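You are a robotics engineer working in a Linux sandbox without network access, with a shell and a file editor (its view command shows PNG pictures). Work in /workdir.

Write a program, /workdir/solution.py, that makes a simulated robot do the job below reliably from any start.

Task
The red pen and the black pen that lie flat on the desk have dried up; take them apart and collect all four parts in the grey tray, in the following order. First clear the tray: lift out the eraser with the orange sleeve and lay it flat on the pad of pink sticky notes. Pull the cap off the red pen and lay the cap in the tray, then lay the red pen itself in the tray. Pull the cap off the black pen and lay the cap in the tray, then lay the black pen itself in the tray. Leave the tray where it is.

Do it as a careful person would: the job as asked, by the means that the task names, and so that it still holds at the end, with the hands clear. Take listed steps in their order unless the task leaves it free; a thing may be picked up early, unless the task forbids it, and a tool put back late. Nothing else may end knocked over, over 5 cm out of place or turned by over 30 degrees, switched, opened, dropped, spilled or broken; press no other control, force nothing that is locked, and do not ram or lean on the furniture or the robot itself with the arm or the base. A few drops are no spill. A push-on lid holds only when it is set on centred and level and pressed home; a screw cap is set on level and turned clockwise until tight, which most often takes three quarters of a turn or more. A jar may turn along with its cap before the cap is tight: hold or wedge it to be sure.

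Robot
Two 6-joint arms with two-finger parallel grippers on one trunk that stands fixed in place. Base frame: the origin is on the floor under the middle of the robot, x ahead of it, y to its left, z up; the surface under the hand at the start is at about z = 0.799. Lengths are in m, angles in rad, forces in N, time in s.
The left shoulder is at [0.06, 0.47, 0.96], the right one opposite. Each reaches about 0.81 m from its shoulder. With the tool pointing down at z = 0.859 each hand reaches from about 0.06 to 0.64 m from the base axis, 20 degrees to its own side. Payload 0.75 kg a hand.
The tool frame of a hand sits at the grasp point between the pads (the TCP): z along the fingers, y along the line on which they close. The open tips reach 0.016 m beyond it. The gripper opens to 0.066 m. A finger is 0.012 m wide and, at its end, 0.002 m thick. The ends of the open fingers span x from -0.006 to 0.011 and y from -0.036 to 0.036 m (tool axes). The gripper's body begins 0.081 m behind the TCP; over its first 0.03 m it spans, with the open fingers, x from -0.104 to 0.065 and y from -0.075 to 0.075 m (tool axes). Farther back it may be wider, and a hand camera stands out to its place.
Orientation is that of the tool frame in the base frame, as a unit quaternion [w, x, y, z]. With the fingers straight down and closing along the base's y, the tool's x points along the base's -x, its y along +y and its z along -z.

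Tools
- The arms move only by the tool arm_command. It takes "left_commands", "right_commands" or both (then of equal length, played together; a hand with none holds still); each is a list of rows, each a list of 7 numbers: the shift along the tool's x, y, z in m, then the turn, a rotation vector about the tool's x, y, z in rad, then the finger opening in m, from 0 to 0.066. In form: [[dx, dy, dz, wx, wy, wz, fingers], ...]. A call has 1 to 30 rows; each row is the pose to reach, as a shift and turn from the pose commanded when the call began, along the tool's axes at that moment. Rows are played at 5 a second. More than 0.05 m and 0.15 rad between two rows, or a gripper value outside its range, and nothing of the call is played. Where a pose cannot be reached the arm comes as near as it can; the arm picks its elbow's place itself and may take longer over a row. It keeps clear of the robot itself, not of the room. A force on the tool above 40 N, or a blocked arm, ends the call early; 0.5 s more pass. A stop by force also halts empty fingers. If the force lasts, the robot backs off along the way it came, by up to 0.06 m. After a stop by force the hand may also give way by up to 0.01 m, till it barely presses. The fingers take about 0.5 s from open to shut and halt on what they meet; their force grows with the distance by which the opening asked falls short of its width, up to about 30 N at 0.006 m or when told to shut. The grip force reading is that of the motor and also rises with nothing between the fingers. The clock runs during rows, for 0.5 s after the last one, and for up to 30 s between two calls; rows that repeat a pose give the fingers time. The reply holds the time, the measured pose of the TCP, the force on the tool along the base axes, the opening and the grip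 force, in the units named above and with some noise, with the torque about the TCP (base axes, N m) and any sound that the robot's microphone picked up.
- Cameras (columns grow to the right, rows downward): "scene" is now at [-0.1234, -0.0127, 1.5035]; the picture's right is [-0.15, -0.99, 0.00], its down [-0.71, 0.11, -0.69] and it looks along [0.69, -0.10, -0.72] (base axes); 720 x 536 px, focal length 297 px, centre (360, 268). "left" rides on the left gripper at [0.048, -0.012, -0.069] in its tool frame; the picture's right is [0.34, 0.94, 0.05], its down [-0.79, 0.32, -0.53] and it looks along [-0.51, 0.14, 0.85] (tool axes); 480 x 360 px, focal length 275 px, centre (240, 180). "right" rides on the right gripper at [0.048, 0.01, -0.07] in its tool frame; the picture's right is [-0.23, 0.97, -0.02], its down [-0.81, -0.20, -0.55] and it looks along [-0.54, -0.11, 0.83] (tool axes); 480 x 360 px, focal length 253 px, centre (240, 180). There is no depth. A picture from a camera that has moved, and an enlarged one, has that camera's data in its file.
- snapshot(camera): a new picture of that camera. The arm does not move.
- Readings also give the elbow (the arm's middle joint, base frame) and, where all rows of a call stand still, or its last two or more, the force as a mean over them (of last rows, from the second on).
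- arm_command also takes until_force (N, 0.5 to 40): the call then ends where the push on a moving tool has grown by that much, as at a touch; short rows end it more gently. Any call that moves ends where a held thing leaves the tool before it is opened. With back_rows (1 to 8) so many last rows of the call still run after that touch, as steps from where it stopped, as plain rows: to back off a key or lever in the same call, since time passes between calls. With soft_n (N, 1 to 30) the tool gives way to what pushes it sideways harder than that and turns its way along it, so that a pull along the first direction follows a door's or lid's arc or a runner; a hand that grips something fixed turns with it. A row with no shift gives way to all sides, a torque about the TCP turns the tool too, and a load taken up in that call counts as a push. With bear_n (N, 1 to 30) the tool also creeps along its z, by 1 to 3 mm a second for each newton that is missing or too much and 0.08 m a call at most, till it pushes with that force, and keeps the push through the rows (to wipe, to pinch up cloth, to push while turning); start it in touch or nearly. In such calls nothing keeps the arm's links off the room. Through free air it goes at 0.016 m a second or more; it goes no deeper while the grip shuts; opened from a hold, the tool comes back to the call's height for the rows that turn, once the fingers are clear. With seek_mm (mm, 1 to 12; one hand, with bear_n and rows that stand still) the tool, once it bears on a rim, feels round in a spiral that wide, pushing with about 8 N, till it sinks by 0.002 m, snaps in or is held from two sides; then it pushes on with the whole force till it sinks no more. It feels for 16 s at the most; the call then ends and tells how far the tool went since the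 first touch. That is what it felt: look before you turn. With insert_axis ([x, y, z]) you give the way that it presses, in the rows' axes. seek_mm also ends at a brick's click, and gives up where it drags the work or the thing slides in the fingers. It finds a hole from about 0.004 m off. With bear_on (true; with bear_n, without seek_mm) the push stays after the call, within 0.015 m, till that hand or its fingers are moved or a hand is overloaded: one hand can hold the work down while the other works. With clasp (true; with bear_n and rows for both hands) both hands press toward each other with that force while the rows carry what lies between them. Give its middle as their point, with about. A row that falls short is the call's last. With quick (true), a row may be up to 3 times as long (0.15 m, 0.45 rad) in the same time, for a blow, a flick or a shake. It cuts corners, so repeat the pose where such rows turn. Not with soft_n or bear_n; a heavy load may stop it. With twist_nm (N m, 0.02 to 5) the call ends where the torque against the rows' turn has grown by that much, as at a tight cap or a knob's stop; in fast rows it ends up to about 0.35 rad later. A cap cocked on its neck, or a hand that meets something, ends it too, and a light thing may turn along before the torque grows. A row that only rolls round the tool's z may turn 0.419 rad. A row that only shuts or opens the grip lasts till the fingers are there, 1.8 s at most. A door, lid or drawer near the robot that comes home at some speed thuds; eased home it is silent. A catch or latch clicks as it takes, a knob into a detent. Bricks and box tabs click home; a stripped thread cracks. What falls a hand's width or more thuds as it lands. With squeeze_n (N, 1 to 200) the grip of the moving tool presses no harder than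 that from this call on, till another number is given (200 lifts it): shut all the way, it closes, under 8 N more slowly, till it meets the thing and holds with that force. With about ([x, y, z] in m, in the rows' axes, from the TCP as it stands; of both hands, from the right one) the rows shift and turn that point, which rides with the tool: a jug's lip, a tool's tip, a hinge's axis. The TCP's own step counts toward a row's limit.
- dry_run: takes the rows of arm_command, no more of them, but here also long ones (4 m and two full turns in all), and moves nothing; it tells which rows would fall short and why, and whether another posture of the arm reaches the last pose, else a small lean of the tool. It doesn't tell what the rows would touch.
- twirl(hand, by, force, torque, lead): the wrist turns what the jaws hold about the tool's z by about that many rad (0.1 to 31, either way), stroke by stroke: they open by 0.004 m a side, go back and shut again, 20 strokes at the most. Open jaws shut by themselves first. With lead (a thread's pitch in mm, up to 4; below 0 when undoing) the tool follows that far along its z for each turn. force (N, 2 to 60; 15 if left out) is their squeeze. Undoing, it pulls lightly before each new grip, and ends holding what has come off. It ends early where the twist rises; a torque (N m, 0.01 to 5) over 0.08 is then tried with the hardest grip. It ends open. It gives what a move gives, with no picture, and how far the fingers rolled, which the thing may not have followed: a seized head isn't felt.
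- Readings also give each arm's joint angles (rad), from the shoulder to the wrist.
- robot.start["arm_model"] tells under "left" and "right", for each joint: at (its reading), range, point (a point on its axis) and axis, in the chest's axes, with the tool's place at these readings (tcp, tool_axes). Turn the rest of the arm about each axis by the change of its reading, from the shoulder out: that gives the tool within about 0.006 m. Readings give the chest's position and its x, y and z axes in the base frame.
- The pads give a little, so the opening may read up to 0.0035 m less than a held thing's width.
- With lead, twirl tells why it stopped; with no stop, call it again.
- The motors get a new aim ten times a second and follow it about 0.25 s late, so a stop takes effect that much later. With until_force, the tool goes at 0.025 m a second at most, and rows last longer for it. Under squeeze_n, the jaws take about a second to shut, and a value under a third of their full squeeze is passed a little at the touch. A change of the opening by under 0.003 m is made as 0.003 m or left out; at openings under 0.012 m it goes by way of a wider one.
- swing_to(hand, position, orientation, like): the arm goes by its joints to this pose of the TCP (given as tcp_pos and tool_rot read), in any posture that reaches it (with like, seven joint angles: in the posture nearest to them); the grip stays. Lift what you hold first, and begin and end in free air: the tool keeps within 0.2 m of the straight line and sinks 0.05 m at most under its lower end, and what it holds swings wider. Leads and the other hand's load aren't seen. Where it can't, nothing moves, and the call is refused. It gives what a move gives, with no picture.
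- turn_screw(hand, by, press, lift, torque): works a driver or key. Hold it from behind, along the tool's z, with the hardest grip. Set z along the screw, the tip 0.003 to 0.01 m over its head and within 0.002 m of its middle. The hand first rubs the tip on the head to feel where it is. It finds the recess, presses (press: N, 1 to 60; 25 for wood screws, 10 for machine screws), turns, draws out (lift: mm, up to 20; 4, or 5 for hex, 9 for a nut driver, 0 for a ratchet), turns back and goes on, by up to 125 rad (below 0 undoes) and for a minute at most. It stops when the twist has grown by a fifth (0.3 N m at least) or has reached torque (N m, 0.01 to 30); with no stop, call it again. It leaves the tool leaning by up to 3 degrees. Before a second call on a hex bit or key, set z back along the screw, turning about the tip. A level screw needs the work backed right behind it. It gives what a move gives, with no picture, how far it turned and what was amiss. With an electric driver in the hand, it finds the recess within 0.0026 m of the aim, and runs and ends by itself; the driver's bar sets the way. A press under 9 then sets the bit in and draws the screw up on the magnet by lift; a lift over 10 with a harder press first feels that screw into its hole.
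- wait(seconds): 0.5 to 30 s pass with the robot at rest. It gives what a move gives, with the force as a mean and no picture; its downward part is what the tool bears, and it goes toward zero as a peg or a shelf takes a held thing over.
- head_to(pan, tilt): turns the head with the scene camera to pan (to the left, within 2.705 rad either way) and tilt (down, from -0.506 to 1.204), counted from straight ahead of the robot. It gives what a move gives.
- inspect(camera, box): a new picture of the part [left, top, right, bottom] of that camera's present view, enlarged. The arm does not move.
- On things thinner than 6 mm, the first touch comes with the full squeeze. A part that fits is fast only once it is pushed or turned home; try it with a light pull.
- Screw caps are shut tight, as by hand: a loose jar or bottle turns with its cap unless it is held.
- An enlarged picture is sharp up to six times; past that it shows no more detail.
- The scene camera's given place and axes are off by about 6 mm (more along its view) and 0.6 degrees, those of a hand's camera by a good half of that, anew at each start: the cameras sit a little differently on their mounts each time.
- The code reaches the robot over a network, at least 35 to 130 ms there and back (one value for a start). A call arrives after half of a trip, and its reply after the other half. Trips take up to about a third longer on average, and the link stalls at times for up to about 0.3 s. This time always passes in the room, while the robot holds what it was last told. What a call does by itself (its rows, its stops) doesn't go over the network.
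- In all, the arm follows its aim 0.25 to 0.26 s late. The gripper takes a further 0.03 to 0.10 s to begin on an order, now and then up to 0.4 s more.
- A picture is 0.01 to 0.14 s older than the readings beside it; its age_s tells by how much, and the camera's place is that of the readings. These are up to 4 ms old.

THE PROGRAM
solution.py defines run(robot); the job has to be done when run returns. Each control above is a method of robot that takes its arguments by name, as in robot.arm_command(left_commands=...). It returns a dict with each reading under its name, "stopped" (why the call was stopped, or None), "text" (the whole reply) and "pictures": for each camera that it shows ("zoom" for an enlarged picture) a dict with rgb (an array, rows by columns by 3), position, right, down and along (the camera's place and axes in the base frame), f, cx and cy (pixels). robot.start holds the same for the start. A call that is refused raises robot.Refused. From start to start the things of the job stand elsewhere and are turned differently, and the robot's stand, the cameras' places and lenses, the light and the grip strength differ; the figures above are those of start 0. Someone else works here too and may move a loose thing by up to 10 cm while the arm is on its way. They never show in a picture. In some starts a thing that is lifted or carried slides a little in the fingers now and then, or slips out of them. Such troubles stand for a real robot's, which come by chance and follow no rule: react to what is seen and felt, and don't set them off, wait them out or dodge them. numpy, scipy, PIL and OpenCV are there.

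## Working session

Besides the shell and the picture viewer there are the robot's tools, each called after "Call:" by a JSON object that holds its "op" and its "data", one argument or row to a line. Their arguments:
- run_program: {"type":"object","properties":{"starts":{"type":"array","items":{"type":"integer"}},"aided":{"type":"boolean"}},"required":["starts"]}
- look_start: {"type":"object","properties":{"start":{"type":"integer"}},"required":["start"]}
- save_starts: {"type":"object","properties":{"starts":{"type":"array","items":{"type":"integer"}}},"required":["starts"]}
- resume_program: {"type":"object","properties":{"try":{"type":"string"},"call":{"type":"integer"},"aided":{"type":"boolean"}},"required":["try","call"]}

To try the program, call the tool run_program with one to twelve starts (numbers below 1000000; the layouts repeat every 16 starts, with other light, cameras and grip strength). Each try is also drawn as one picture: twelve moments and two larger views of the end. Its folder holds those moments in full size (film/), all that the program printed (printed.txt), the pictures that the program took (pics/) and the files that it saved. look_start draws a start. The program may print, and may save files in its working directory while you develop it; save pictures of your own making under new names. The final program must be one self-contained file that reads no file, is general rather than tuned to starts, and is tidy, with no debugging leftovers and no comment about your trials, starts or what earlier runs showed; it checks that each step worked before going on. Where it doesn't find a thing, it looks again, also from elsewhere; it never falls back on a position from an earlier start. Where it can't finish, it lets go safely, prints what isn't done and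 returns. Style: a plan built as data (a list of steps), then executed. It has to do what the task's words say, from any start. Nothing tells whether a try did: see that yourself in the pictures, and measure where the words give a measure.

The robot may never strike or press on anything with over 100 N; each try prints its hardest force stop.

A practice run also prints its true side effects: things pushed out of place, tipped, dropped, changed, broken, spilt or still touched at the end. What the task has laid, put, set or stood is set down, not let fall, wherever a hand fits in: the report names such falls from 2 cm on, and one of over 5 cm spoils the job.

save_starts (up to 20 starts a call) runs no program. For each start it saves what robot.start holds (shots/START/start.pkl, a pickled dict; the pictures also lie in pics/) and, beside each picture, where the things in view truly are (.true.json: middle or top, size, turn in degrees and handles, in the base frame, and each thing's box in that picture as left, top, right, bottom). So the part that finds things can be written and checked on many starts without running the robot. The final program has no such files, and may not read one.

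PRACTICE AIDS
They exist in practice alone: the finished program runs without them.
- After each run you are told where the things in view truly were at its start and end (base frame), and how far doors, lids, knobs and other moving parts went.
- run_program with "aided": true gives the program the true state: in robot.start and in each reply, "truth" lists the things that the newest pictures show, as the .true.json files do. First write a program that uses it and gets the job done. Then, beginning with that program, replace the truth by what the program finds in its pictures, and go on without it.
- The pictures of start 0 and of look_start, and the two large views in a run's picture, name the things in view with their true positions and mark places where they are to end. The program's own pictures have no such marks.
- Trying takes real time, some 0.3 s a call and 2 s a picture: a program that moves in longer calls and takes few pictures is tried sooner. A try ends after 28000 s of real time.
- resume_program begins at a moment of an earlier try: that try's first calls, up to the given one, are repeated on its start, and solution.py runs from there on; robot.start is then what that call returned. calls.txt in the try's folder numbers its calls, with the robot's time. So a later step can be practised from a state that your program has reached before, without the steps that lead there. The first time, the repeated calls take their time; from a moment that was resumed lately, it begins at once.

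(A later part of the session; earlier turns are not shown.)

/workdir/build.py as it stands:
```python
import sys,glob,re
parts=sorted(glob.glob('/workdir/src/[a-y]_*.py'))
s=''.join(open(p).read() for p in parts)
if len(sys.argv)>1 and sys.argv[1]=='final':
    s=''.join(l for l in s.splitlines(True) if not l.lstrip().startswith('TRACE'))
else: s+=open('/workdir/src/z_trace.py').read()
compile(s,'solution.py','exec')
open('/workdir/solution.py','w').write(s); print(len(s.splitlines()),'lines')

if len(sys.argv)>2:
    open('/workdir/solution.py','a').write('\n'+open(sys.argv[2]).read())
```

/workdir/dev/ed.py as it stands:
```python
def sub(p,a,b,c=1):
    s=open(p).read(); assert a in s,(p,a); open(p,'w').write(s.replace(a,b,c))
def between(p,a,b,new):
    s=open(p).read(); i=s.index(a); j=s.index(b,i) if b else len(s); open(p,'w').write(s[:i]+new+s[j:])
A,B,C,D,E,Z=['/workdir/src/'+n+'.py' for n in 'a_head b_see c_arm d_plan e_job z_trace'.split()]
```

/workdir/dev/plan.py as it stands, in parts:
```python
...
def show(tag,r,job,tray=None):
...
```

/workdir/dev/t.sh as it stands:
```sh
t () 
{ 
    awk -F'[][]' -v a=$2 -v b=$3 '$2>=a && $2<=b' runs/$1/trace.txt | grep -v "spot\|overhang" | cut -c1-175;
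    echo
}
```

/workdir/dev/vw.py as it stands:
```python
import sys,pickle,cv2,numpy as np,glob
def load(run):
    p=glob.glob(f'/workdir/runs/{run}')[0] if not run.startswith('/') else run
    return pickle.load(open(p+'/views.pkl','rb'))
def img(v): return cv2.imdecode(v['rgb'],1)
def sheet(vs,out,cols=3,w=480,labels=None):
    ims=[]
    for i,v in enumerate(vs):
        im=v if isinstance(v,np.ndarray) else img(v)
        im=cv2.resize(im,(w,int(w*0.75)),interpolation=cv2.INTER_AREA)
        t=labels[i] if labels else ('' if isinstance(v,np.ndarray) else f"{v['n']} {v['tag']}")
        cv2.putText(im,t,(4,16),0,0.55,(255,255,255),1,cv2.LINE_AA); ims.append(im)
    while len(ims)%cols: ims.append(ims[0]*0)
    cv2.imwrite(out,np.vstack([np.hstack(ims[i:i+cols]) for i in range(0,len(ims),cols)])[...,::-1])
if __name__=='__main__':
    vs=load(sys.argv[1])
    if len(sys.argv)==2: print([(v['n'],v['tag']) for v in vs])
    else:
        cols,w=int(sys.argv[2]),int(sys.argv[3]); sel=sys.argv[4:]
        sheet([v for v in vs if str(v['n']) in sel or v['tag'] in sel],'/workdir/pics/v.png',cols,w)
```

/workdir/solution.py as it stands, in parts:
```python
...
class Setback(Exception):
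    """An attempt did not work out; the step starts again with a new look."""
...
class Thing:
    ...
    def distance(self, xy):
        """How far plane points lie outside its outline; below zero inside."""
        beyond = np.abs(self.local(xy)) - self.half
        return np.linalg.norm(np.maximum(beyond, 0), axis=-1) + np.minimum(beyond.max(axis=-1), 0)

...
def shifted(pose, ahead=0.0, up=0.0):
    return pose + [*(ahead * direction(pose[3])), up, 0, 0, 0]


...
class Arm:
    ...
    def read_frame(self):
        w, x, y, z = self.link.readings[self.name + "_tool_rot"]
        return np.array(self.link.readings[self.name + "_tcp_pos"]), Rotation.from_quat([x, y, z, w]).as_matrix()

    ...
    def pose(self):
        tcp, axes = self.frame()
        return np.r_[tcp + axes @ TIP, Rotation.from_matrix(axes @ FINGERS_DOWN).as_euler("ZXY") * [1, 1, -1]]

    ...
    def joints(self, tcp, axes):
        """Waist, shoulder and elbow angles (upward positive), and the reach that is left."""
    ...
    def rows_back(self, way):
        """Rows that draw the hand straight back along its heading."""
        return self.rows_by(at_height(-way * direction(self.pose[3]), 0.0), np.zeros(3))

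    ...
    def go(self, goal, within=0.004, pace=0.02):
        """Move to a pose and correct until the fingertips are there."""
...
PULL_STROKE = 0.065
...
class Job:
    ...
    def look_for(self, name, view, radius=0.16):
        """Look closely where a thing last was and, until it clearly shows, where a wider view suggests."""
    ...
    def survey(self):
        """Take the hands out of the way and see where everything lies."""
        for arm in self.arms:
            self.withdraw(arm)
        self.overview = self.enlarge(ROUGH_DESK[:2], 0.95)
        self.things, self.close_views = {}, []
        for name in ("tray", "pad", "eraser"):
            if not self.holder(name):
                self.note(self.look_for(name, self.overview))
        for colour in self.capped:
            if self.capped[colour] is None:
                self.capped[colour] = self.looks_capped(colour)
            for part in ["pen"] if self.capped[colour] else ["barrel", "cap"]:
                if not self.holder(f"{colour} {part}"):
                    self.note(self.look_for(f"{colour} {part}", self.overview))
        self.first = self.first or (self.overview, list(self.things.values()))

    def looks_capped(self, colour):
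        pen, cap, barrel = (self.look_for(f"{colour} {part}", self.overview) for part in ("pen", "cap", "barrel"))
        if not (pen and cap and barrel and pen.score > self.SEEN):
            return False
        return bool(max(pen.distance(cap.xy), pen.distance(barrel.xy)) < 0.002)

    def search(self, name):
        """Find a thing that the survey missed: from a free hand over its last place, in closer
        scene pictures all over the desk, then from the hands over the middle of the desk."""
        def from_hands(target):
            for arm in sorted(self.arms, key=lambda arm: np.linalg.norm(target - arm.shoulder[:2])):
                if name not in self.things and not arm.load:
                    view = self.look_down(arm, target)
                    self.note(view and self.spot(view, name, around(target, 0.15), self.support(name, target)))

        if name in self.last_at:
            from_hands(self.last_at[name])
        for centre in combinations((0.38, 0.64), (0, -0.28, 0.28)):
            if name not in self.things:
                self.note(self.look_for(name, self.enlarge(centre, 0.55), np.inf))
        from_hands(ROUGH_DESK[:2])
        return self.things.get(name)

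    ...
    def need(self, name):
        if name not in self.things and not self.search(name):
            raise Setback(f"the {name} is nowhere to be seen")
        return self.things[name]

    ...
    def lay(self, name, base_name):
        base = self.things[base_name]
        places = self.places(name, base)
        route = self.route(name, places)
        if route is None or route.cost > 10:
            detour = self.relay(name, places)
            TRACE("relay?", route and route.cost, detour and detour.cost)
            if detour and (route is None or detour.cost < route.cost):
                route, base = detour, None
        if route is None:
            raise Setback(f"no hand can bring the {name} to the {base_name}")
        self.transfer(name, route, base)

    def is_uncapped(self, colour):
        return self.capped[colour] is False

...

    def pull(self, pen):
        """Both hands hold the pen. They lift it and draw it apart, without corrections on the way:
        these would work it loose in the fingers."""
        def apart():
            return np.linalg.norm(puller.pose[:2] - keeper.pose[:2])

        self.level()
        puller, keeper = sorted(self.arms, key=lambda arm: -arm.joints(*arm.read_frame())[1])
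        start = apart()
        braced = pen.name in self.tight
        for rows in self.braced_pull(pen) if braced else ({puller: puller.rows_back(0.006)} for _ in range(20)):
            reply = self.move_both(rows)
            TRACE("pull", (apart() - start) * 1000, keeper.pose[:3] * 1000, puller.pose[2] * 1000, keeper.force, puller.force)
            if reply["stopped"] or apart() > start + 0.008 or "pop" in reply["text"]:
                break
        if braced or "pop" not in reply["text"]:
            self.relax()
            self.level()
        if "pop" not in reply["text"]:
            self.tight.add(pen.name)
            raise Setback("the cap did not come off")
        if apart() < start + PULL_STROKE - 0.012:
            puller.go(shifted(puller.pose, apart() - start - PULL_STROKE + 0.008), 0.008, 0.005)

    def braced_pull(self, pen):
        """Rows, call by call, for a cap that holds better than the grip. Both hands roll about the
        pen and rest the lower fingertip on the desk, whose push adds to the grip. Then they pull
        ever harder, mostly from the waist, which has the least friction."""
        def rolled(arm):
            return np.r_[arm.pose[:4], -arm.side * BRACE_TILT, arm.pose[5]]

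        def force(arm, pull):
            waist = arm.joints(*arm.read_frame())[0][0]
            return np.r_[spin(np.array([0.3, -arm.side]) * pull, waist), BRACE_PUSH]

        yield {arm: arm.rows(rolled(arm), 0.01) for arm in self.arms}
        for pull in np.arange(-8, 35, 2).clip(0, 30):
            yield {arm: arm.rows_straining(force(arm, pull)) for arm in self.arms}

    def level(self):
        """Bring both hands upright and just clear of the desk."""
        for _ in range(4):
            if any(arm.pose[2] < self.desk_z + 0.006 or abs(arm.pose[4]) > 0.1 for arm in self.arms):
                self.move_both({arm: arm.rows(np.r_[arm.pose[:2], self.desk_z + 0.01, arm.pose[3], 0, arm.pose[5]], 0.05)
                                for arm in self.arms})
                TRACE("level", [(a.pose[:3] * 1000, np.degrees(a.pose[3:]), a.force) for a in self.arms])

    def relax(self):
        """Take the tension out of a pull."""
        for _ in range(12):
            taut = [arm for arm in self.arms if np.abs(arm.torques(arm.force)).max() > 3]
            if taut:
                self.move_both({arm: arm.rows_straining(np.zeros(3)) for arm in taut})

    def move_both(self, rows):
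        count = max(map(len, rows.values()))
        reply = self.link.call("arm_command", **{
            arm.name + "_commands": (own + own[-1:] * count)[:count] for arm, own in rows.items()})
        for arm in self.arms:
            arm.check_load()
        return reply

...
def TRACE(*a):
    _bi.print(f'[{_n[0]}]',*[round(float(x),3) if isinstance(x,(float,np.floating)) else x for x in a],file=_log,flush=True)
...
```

Call:
{"op": "run_program", "data": {
  "starts": [115,64,118,133,140,143],
  "aided": true
}}

```text
start 115: the program ran to its end; ended at 434 s after 377 calls; force stops 1, the hardest at 40 N; side effects: none; picture: runs/034_start115/film.png
truly, at the start (base frame, m): eraser middle [0.586, 0.0, 0.811], turned -11.0 degrees; pink sticky notes middle [0.489, 0.169, 0.807], turned -178.0 degrees; red pen middle [0.446, -0.062, 0.807], turned 2.0 degrees; grey stamp tray middle [0.586, 0.0, 0.812], turned -11.0 degrees; grey stamp tray top [0.586, 0.0, 0.805], turned -11.0 degrees; black pen middle [0.377, -0.047, 0.807], turned -11.0 degrees; black pen cap middle [0.367, -0.098, 0.808], turned -11.0 degrees; red pen cap middle [0.449, -0.113, 0.808], turned 2.0 degrees; stamped sheet middle [0.578, -0.315, 0.802], its own corners [[0.483, -0.206, 0.804], [0.473, -0.419, 0.802], [0.677, -0.427, 0.805], [0.683, -0.212, 0.802]], 100% lying open; blank white sheet middle [0.567, 0.358, 0.802], its own corners [[0.489, 0.46, 0.804], [0.498, 0.25, 0.805], [0.645, 0.256, 0.802], [0.636, 0.466, 0.802]], 100% lying open
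truly, at the end (base frame, m): eraser middle [0.495, 0.173, 0.817], turned 37.0 degrees; pink sticky notes middle [0.489, 0.169, 0.807], turned -178.0 degrees; red pen middle [0.59, -0.005, 0.809], turned -30.0 degrees; grey stamp tray middle [0.584, -0.001, 0.812], turned -10.0 degrees; grey stamp tray top [0.584, -0.001, 0.805], turned -10.0 degrees; black pen middle [0.569, -0.004, 0.809], turned -30.0 degrees; violet ink pad lid middle [0.475, -0.528, 0.813], turned to -0.0 degrees (shut 0.0, open 178.0); violet ink pad middle [0.475, -0.529, 0.806], turned -55.0 degrees; yellow slip middle [0.544, 0.588, 0.802], its own corners [[0.498, 0.666, 0.804], [0.486, 0.519, 0.802], [0.59, 0.511, 0.805], [0.602, 0.658, 0.802]], 100% lying open; blank white sheet middle [0.567, 0.358, 0.802], its own corners [[0.489, 0.46, 0.804], [0.498, 0.25, 0.805], [0.645, 0.256, 0.802], [0.636, 0.466, 0.802]], 100% lying open; cream stamp middle [0.618, -0.469, 0.82], turned 117.0 degrees; stamped sheet middle [0.578, -0.315, 0.802], its own corners [[0.483, -0.206, 0.804], [0.473, -0.419, 0.802], [0.677, -0.427, 0.805], [0.683, -0.212, 0.802]], 100% lying open; teal stamp middle [0.621, -0.609, 0.82], turned 32.0 degrees; teal stamp cap middle [0.621, -0.609, 0.807], turned 32.0 degrees
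truly, parts that move: violet ink pad lid turns from 0 (shut) to 178 (open) degrees: -0 at the start, -0 to -0 on the way, -0 at the end; red ink pad lid turns from 0 (shut) to 178 (open) degrees: -0 at the start, -0 to -0 on the way, -0 at the end
Done: the eraser lies on the pad and the four parts lie in the tray.

start 64: the program ran to its end; ended at 479 s after 389 calls; force stops 0; side effects: none; picture: runs/034_start64/film.png
truly, at the start (base frame, m): eraser middle [0.633, -0.082, 0.809], turned -2.0 degrees; pink sticky notes middle [0.501, 0.082, 0.803], turned -146.0 degrees; red pen middle [0.464, -0.138, 0.804], turned -6.0 degrees; grey stamp tray middle [0.633, -0.082, 0.81], turned -2.0 degrees; grey stamp tray top [0.633, -0.082, 0.803], turned -2.0 degrees; black pen middle [0.419, -0.128, 0.804], turned -10.0 degrees; black pen cap middle [0.411, -0.18, 0.805], turned -10.0 degrees; red pen cap middle [0.459, -0.19, 0.805], turned -6.0 degrees; blank white sheet middle [0.624, 0.272, 0.799], its own corners [[0.551, 0.377, 0.802], [0.55, 0.167, 0.802], [0.698, 0.166, 0.799], [0.699, 0.376, 0.799]], 100% lying open
truly, at the end (base frame, m): eraser middle [0.5, 0.086, 0.814], turned 57.0 degrees; pink sticky notes middle [0.501, 0.082, 0.803], turned -146.0 degrees; red pen middle [0.639, -0.077, 0.806], turned -21.0 degrees; grey stamp tray middle [0.631, -0.078, 0.81], turned -2.0 degrees; grey stamp tray top [0.631, -0.078, 0.803], turned -2.0 degrees; black pen middle [0.614, -0.078, 0.807], turned -22.0 degrees; violet ink pad lid middle [0.53, -0.592, 0.811], turned to -0.0 degrees (shut 0.0, open 178.0); violet ink pad middle [0.53, -0.593, 0.804], turned -69.0 degrees; yellow slip middle [0.613, 0.503, 0.799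], its own corners [[0.57, 0.583, 0.802], [0.551, 0.436, 0.799], [0.655, 0.423, 0.802], [0.674, 0.57, 0.799]], 100% lying open; stamped sheet middle [0.603, -0.401, 0.799], its own corners [[0.513, -0.288, 0.801], [0.492, -0.5, 0.799], [0.696, -0.517, 0.802], [0.712, -0.303, 0.799]], 100% lying open; teal stamp middle [0.59, -0.682, 0.818], turned 120.0 degrees; blank white sheet middle [0.624, 0.272, 0.799], its own corners [[0.551, 0.377, 0.802], [0.55, 0.167, 0.802], [0.698, 0.166, 0.799], [0.699, 0.376, 0.799]], 100% lying open; teal stamp cap middle [0.59, -0.682, 0.804], turned 120.0 degrees
truly, parts that move: violet ink pad lid turns from 0 (shut) to 178 (open) degrees: -0 at the start, -0 to -0 on the way, -0 at the end; red ink pad lid turns from 0 (shut) to 178 (open) degrees: -0 at the start, -0 to -0 on the way, -0 at the end
Trying to lay the eraser on the pad: the fingers came down on something beside the eraser
Done: the eraser lies on the pad and the four parts lie in the tray.

start 118: the program ran to its end; ended at 428 s after 388 calls; force stops 0; side effects: none; picture: runs/034_start118/film.png
truly, at the start (base frame, m): eraser middle [0.605, -0.111, 0.807], turned 3.0 degrees; pink sticky notes middle [0.437, 0.029, 0.802], turned -33.0 degrees; red pen middle [0.473, -0.147, 0.802], turned -17.0 degrees; grey stamp tray middle [0.605, -0.111, 0.808], turned 3.0 degrees; grey stamp tray top [0.605, -0.111, 0.801], turned 3.0 degrees; black pen middle [0.408, -0.147, 0.802], turned -11.0 degrees; black pen cap middle [0.398, -0.198, 0.803], turned -11.0 degrees; red pen cap middle [0.458, -0.197, 0.803], turned -17.0 degrees; stamped sheet middle [0.594, -0.422, 0.797], its own corners [[0.504, -0.309, 0.799], [0.484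, -0.521, 0.797], [0.688, -0.538, 0.8], [0.703, -0.324, 0.797]], 100% lying open; violet ink pad lid middle [0.516, -0.65, 0.809], turned to -0.0 degrees (shut 0.0, open 178.0); violet ink pad middle [0.516, -0.651, 0.802], turned -115.0 degrees; cream stamp middle [0.621, -0.612, 0.816], turned 88.0 degrees; cream stamp cap middle [0.621, -0.612, 0.802], turned 88.0 degrees; blank white sheet middle [0.613, 0.251, 0.797], its own corners [[0.54, 0.356, 0.8], [0.539, 0.146, 0.8], [0.687, 0.146, 0.797], [0.688, 0.356, 0.797]], 100% lying open
truly, at the end (base frame, m): eraser middle [0.445, 0.037, 0.813], turned 11.0 degrees; pink sticky notes middle [0.44, 0.032, 0.802], turned -34.0 degrees; red pen middle [0.612, -0.114, 0.805], turned -15.0 degrees; grey stamp tray middle [0.607, -0.111, 0.808], turned 4.0 degrees; grey stamp tray top [0.607, -0.111, 0.801], turned 4.0 degrees; black pen middle [0.591, -0.116, 0.805], turned -15.0 degrees; violet ink pad lid middle [0.516, -0.65, 0.809], turned to -0.0 degrees (shut 0.0, open 178.0); violet ink pad middle [0.516, -0.651, 0.802], turned -115.0 degrees; stamped sheet middle [0.594, -0.422, 0.797], its own corners [[0.504, -0.309, 0.799], [0.484, -0.521, 0.797], [0.688, -0.538, 0.8], [0.703, -0.324, 0.797]], 100% lying open; yellow slip middle [0.601, 0.482, 0.797], its own corners [[0.558, 0.562, 0.8], [0.54, 0.415, 0.797], [0.644, 0.402, 0.8], [0.662, 0.549, 0.797]], 100% lying open; cream stamp middle [0.621, -0.612, 0.816], turned 88.0 degrees; cream stamp cap middle [0.621, -0.612, 0.802], turned 88.0 degrees; blank white sheet middle [0.613, 0.251, 0.797], its own corners [[0.54, 0.356, 0.8], [0.539, 0.146, 0.8], [0.687, 0.146, 0.797], [0.688, 0.356, 0.797]], 100% lying open
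truly, parts that move: violet ink pad lid turns from 0 (shut) to 178 (open) degrees: -0 at the start, -0 to -0 on the way, -0 at the end; red ink pad lid turns from 0 (shut) to 178 (open) degrees: -0 at the start, -0 to -0 on the way, -0 at the end
Done: the eraser lies on the pad and the four parts lie in the tray.

start 133: the program ran to its end; ended at 466 s after 390 calls; force stops 0; side effects: none; picture: runs/034_start133/film.png
truly, at the start (base frame, m): eraser middle [0.616, -0.083, 0.808], turned 8.0 degrees; pink sticky notes middle [0.381, 0.205, 0.803], turned -92.0 degrees; red pen middle [0.479, -0.135, 0.804], turned 4.0 degrees; grey stamp tray middle [0.616, -0.083, 0.809], turned 8.0 degrees; grey stamp tray top [0.616, -0.083, 0.802], turned 8.0 degrees; black pen middle [0.409, -0.142, 0.804], turned 8.0 degrees; black pen cap middle [0.417, -0.194, 0.805], turned 8.0 degrees; red pen cap middle [0.483, -0.187, 0.805], turned 4.0 degrees; blank white sheet middle [0.613, 0.279, 0.799], its own corners [[0.537, 0.383, 0.801], [0.541, 0.173, 0.802], [0.689, 0.176, 0.799], [0.685, 0.386, 0.799]], 100% lying open
truly, at the end (base frame, m): eraser middle [0.377, 0.209, 0.814], turned 55.0 degrees; pink sticky notes middle [0.381, 0.205, 0.803], turned -92.0 degrees; red pen middle [0.61, -0.079, 0.806], turned -10.0 degrees; grey stamp tray middle [0.609, -0.08, 0.809], turned 9.0 degrees; grey stamp tray top [0.609, -0.08, 0.802], turned 9.0 degrees; black pen middle [0.591, -0.081, 0.806], turned -10.0 degrees; yellow slip middle [0.596, 0.51, 0.799], its own corners [[0.551, 0.589, 0.801], [0.536, 0.442, 0.799], [0.64, 0.431, 0.802], [0.656, 0.578, 0.799]], 100% lying open; violet ink pad lid middle [0.569, -0.64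, 0.81], turned to -0.0 degrees (shut 0.0, open 178.0); violet ink pad middle [0.57, -0.641, 0.803], turned -55.0 degrees; stamped sheet middle [0.608, -0.394, 0.799], its own corners [[0.516, -0.283, 0.801], [0.5, -0.495, 0.799], [0.704, -0.508, 0.802], [0.715, -0.293, 0.799]], 100% lying open; cream stamp middle [0.621, -0.561, 0.817], turned 119.0 degrees; cream stamp cap middle [0.621, -0.561, 0.804], turned 119.0 degrees; blank white sheet middle [0.613, 0.279, 0.799], its own corners [[0.537, 0.383, 0.801], [0.541, 0.173, 0.802], [0.689, 0.176, 0.799], [0.685, 0.386, 0.799]], 100% lying open
truly, parts that move: violet ink pad lid turns from 0 (shut) to 178 (open) degrees: -0 at the start, -0 to -0 on the way, -0 at the end; red ink pad lid turns from 0 (shut) to 178 (open) degrees: -0 at the start, -0 to -0 on the way, -0 at the end
Trying to lay the eraser on the pad: the eraser does not show where it was
Done: the eraser lies on the pad and the four parts lie in the tray.

start 140: the program ran to its end; ended at 628 s after 468 calls; force stops 0; side effects: none; picture: runs/034_start140/film.png
truly, at the start (base frame, m): eraser middle [0.654, 0.086, 0.815], turned -2.0 degrees; pink sticky notes middle [0.428, 0.181, 0.81], turned -74.0 degrees; red pen middle [0.536, 0.006, 0.811], turned 3.0 degrees; grey stamp tray middle [0.654, 0.086, 0.816], turned -2.0 degrees; grey stamp tray top [0.654, 0.086, 0.809], turned -2.0 degrees; black pen middle [0.47, 0.002, 0.811], turned 6.0 degrees; black pen cap middle [0.476, -0.05, 0.812], turned 6.0 degrees; red pen cap middle [0.539, -0.046, 0.812], turned 3.0 degrees; blank white sheet middle [0.606, 0.438, 0.806], its own corners [[0.515, 0.529, 0.808], [0.55, 0.322, 0.809], [0.696, 0.347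, 0.806], [0.661, 0.554, 0.806]], 100% lying open
truly, at the end (base frame, m): eraser middle [0.429, 0.184, 0.82], turned 52.0 degrees; pink sticky notes middle [0.428, 0.181, 0.81], turned -74.0 degrees; red pen middle [0.662, 0.084, 0.813], turned 20.0 degrees; grey stamp tray middle [0.654, 0.085, 0.816], turned -2.0 degrees; grey stamp tray top [0.654, 0.085, 0.809], turned -2.0 degrees; black pen middle [0.642, 0.081, 0.813], turned 20.0 degrees; blank white sheet middle [0.606, 0.438, 0.806], its own corners [[0.515, 0.529, 0.808], [0.55, 0.322, 0.809], [0.696, 0.347, 0.806], [0.661, 0.554, 0.806]], 100% lying open; yellow slip middle [0.555, 0.664, 0.806], its own corners [[0.499, 0.735, 0.808], [0.506, 0.587, 0.806], [0.61, 0.592, 0.809], [0.604, 0.74, 0.806]], 100% lying open
truly, parts that move: red ink pad lid turns from 0 (shut) to 178 (open) degrees: -0 at the start, -0 to -0 on the way, -0 at the end; violet ink pad lid turns from 0 (shut) to 178 (open) degrees: -0 at the start, -0 to -0 on the way, -0 at the end
Trying to lay the red barrel in the tray: the red barrel does not show where it was
Done: the eraser lies on the pad and the four parts lie in the tray.

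start 143: the program ran to its end; ended at 446 s after 368 calls; force stops 0; side effects: none; picture: runs/034_start143/film.png
truly, at the start (base frame, m): eraser middle [0.661, -0.108, 0.815], turned -10.0 degrees; pink sticky notes middle [0.388, 0.113, 0.81], turned -68.0 degrees; red pen middle [0.525, -0.179, 0.81], turned -4.0 degrees; grey stamp tray middle [0.661, -0.108, 0.816], turned -10.0 degrees; grey stamp tray top [0.661, -0.108, 0.809], turned -10.0 degrees; black pen middle [0.456, -0.212, 0.81], turned 9.0 degrees; black pen cap middle [0.465, -0.263, 0.812], turned 9.0 degrees; red pen cap middle [0.522, -0.23, 0.812], turned -4.0 degrees; blank white sheet middle [0.598, 0.237, 0.805], its own corners [[0.507, 0.328, 0.808], [0.542, 0.121, 0.809], [0.688, 0.145, 0.805], [0.653, 0.352, 0.805]], 100% lying open; stamped sheet middle [0.693, -0.43, 0.805], its own corners [[0.585, -0.334, 0.807], [0.601, -0.546, 0.805], [0.805, -0.528, 0.809], [0.784, -0.314, 0.805]], 100% lying open
truly, at the end (base frame, m): eraser middle [0.386, 0.117, 0.822], turned 76.0 degrees; pink sticky notes middle [0.388, 0.113, 0.81], turned -68.0 degrees; red pen middle [0.664, -0.111, 0.813], turned -28.0 degrees; grey stamp tray middle [0.659, -0.107, 0.816], turned -10.0 degrees; grey stamp tray top [0.659, -0.107, 0.809], turned -10.0 degrees; black pen middle [0.639, -0.11, 0.813], turned -27.0 degrees; yellow slip middle [0.546, 0.462, 0.805], its own corners [[0.49, 0.533, 0.808], [0.497, 0.386, 0.805], [0.602, 0.391, 0.809], [0.595, 0.539, 0.805]], 100% lying open; blank white sheet middle [0.598, 0.237, 0.805], its own corners [[0.507, 0.328, 0.808], [0.542, 0.121, 0.809], [0.688, 0.145, 0.805], [0.653, 0.352, 0.805]], 100% lying open
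truly, parts that move: red ink pad lid turns from 0 (shut) to 178 (open) degrees: -0 at the start, -0 to -0 on the way, -0 at the end; violet ink pad lid turns from 0 (shut) to 178 (open) degrees: -0 at the start, -0 to -0 on the way, -0 at the end
Done: the eraser lies on the pad and the four parts lie in the tray.
```

```bash
cd /workdir && python3 dev/rep.py 034; python3 dev/ends.py 034; grep -h "pull cost\|ROUTE .* pen" runs/034_start1[14]*/trace.txt | cut -c1-60; source dev/t.sh; t 034_start64 21 36 | sed 's/  */ /g'
```

```text
== 034_start115
   [338] NOTE arm_command stopped in row 1 (right hand): the force on the tool passed its limit at 40 N  []
   [377] PRINT Done: the eraser lies on the pad and the four parts lie in the tray.
   grip ['21.8'] pulls ['[ 2.7 21.6 13.8] slid -2.364', '[ -2.3 -22.9  13.1] slid -1.689'] downs [0, 1, -2, 0, 0, -2, -2] align min 0.67
== 034_start118
   [388] PRINT Done: the eraser lies on the pad and the four parts lie in the tray.
   grip ['21.5'] pulls ['[ -5.9 -19.3  13.7] slid 1.452', '[-3.8 21.3 15.1] slid 0.545'] downs [4, 1, 0, 1, 0, -1, -2] align min 0.73
== 034_start133
   [29] PRINT Trying to lay the eraser on the pad: the eraser does not show where it was
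  tray moved 352 [-6.  2.]
   [390] PRINT Done: the eraser lies on the pad and the four parts lie in the tray.
   grip ['33.0'] pulls ['[-17.   12.6  12.9] slid -4.564', '[-11.8  16.6  14.7] slid -4.508'] downs [2, 1, -2, 0, 0, 0, 1] align min 0.69
== 034_start140
   [229] PRINT Trying to lay the red barrel in the tray: the red barrel does not show where it was
   [468] PRINT Done: the eraser lies on the pad and the four parts lie in the tray.
   grip ['32.8'] pulls ['[-10.6  17.   13.7] slid 4.582', '[-9.1 18.9 13.6] slid 4.588'] downs [0, 0, 2, 0, -3, 1, 0, 3, 0] align min 0.59
== 034_start143
  tray moved 215 [-3.  1.]
   [368] PRINT Done: the eraser lies on the pad and the four parts lie in the tray.
   grip ['28.4'] pulls ['[-8.3 14.1 14. ] slid 5.506', '[-1.1 14.  12.8] slid 6.585'] downs [8, 0, 0, -1, 0, -2, 0] align min 0.63
== 034_start64
   [31] PRINT Trying to lay the eraser on the pad: the fingers came down on something beside the eraser
  tray moved 198 [-3.  2.]
   [389] PRINT Done: the eraser lies on the pad and the four parts lie in the tray.
   grip ['33.1'] pulls ['[-11.3 -16.1  12.8] slid -0.399', '[-11.8 -14.2  12.3] slid -0.772'] downs [0, -1, -4, 1, -2, -2, 0] align min 0.38
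[65] pull cost inf
[65] ROUTE red pen right 29.9 Hold(name='red pen', along=0.0
[100] pull cost 14.621
[223] pull cost 16.672
[223] ROUTE black pen left 25.4 Hold(name='black pen', along
[258] pull cost 12.473
[63] pull cost inf
[63] ROUTE red pen right 33.1 Hold(name='red pen', along=0.0
[99] pull cost 12.974
[226] pull cost inf
[226] ROUTE black pen right 32.8 Hold(name='black pen', alon
[262] pull cost 16.171
[60] pull cost inf
[60] ROUTE red pen left 27.0 Hold(name='red pen', along=0.00
[94] pull cost 12.608
[271] pull cost inf
[271] ROUTE black pen left 25.6 Hold(name='black pen', along
[305] pull cost 12.609
[64] pull cost inf
[64] ROUTE red pen right 26.4 Hold(name='red pen', along=0.0
[97] pull cost 12.993
[217] pull cost inf
[217] ROUTE black pen right 26.4 Hold(name='black pen', alon
[254] pull cost 13.027
[21] STEP ('lay', 'eraser', 'pad') 0 t 22.1 []
[21] ROUTE eraser right 2.2 Hold(name='eraser', along=-0.003, skew=0.13962634015954636, lean=0.7330382858376184, width=0.023656360121113013) [ 5.4 0. 42. ] [41.1 0. 42. ]
[22] move right [578.7 -89.4 860.7] [ 5.4 0. 42. ] err [-10.7 -1.9 -21.4] [ 0.2 -1.2 -0.7] [-13.0, -15.6, 3.1] [-9.7 8.4] 0.042
[23] move right [578.7 -89.4 860.7] [ 5.4 0. 42. ] err [-0.7 2.1 -7.4] [ 0.3 -0.1 -0.2] [-0.7, 0.3, -8.6] [10.1 11.6] 0.042
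[24] align 0.85 [-0. 0.1 0.1] [-6. -4.9 -1.5] 2
[24] still there? eraser 0.985 1.0 [ 0. -1.5]
[25] move right [628.5 -84.7 841.8] [ 5.4 0. 42. ] err [-0.4 -0.6 6.6] [-0.1 0.2 0.3] [-21.0, -19.7, 2.7] [-11.2 5.6] 0.042
[26] move right [638.5 -83.8 813.7] [ 5.4 0. 42. ] err [ 1.1 1. -0.4] [-0. 0.1 -0.1] [-22.4, -20.4, 2.4] [-8.1 7. ] 0.042
[27] still there? eraser 0.431 0.969 [-0. 1.]
[28] move right [639.6 -83.8 809.3] [ 5.4 0.1 41.9] err [ 0.7 -1.8 0.1] [-0.3 -0. -0.1] [-9.6, -7.4, 4.9] [-11.2 -3.7] 0.042
[29] move right [640.3 -85.6 805.4] [ 5.1 0. 41.8] err [0.2 0.9 1.3] [0.2 0.3 0.1] [3.6, 3.7, 5.3] [-11.2 -11.2] 0.042
[30] move right [640.5 -84.7 802.7] [ 5.4 0.3 42. ] err [ 0.3 -0.1 2.6] [ 0.1 -0.1 0.1] [-8.4, -6.6, 7.4] [-15.1 -7.9] 0.042
[31] move right [640.8 -84.8 801.3] [ 5.4 0.2 42.1] err [1.1 0.5 4.2] [-0. 0.2 0.4] [-3.0, -1.0, 8.7] [-17. -13.1] 0.042
[31] PRINT Trying to lay the eraser on the pad: the fingers came down on something beside the eraser
[32] move right [641.9 -84.3 834.7] [ 5.4 0.4 42.5] err [ -0.9 0.7 -16.1] [-0.1 -0.4 -1.1] [-0.7, -0.1, -8.7] [11.6 12.6] 0.042
[33] move right [641.9 -84.3 834.7] [ 5.4 0.4 42.5] err [-1.6 -1.4 0.3] [ 0.1 -0.1 -0.2] [26.7, 25.0, -5.6] [10.7 -4.6] 0.042
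[34] move right [626.2 -98. 860.7] [ 5.5 0.3 42.3] err [-0.1 -0.4 1.2] [-0.1 0. 0.2] [23.3, 20.8, -4.0] [ 9.6 -7.2] 0.042
[35] move right [ 280. -470. 982.7] [40.1 0. 0. ] err [ 4.5 4.4 22.6] [-0.2 0.7 2.4] [11.9, 2.0, 3.1] [ 4.2 -8.1] 0.042
```

View /workdir/pics/ends.png

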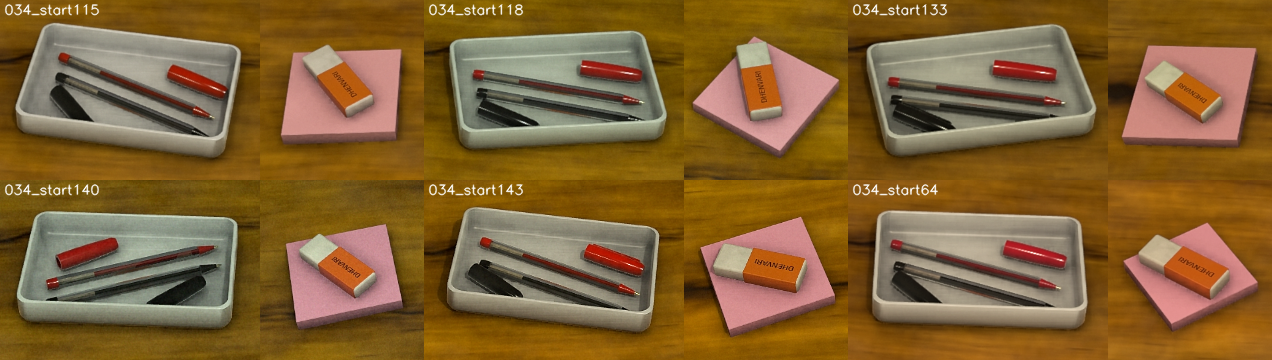

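```bash
cd /workdir && PYTHONPATH=dev python3 - <<'EOF'
from ed import *
sub(E,'''        base = self.things[base_name]
        places''','''        base = self.need(base_name)
        places''')
sub(E,'''for part in ["pen"] if self.capped[colour] else ["barrel", "cap"]:''','''for part in ["barrel", "cap"] if self.is_uncapped(colour) else ["pen"]:''')
between(E,'    def looks_capped(self','    def search(self','''    def looks_capped(self, colour):
        """Whether cap and barrel show as one pen; None if the cap does not show."""
        pen, cap, barrel = (self.look_for(f"{colour} {part}", self.overview) for part in ("pen", "cap", "barrel"))
        if not (cap and cap.score > self.SEEN):
            return None
        if not (pen and barrel and pen.score > self.SEEN):
            return False
        return bool(max(pen.distance(cap.xy), pen.distance(barrel.xy)) < 0.002)

''')
between(E,'    def pull(self, pen):','    def braced_pull(self','''    def pull(self, pen):
        """Both hands hold the pen. They lift it, and the arm that is less stretched draws its part
        away, without corrections on the way: these would work the pen loose in the fingers."""
        def apart():
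            return np.linalg.norm(puller.pose[:2] - keeper.pose[:2])

        self.level()
        puller, keeper = sorted(self.arms, key=lambda arm: -arm.joints(*arm.read_frame())[1])
        start, braced = apart(), pen.name in self.tight
        for rows in self.braced_pull() if braced else ({puller: puller.rows_back(0.006)} for _ in range(20)):
            reply = self.move_both(rows)
            popped = "pop" in reply["text"]
            TRACE("pull", (apart() - start) * 1000, keeper.pose[:3] * 1000, puller.pose[2] * 1000, keeper.force, puller.force)
            if popped or reply["stopped"] or apart() > start + (0.014 if braced else 0.008):
                break
        if braced or not popped:
            self.relax()
            self.level()
        if not popped:
            self.tight.add(pen.name)
            raise Setback("the cap did not come off")
        if apart() < start + PULL_STROKE - 0.012:
            puller.go(shifted(puller.pose, apart() - start - PULL_STROKE + 0.008), 0.008, 0.005)

''')
sub(E,'def braced_pull(self, pen):','def braced_pull(self):')
between(E,'    def level(self):','    def relax(self','''    def level(self):
        """Bring both hands upright and just clear of the desk."""
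        def goal(pose):
            return np.r_[pose[:2], self.desk_z + 0.01, pose[3], 0, pose[5]]

        for _ in range(4):
            if any(arm.pose[2] < self.desk_z + 0.006 or abs(arm.pose[4]) > 0.1 for arm in self.arms):
                self.move_both({arm: arm.rows(goal(arm.pose), 0.05) for arm in self.arms})

''')
sub(E,'''    def move_both(self, rows):
''','''    def move_both(self, rows):
        """Play the rows of each arm together; the shorter list waits at its end."""
''')
EOF
python3 build.py final; awk 'length>120{print FILENAME": "FNR": "length}' solution.py; python3 -m pyflakes solution.py; python3 build.py; cp -r src dev/src_v5
```

```text
1465 lines
solution.py: 805: 122
1507 lines
python3.13: No module named pyflakes
```

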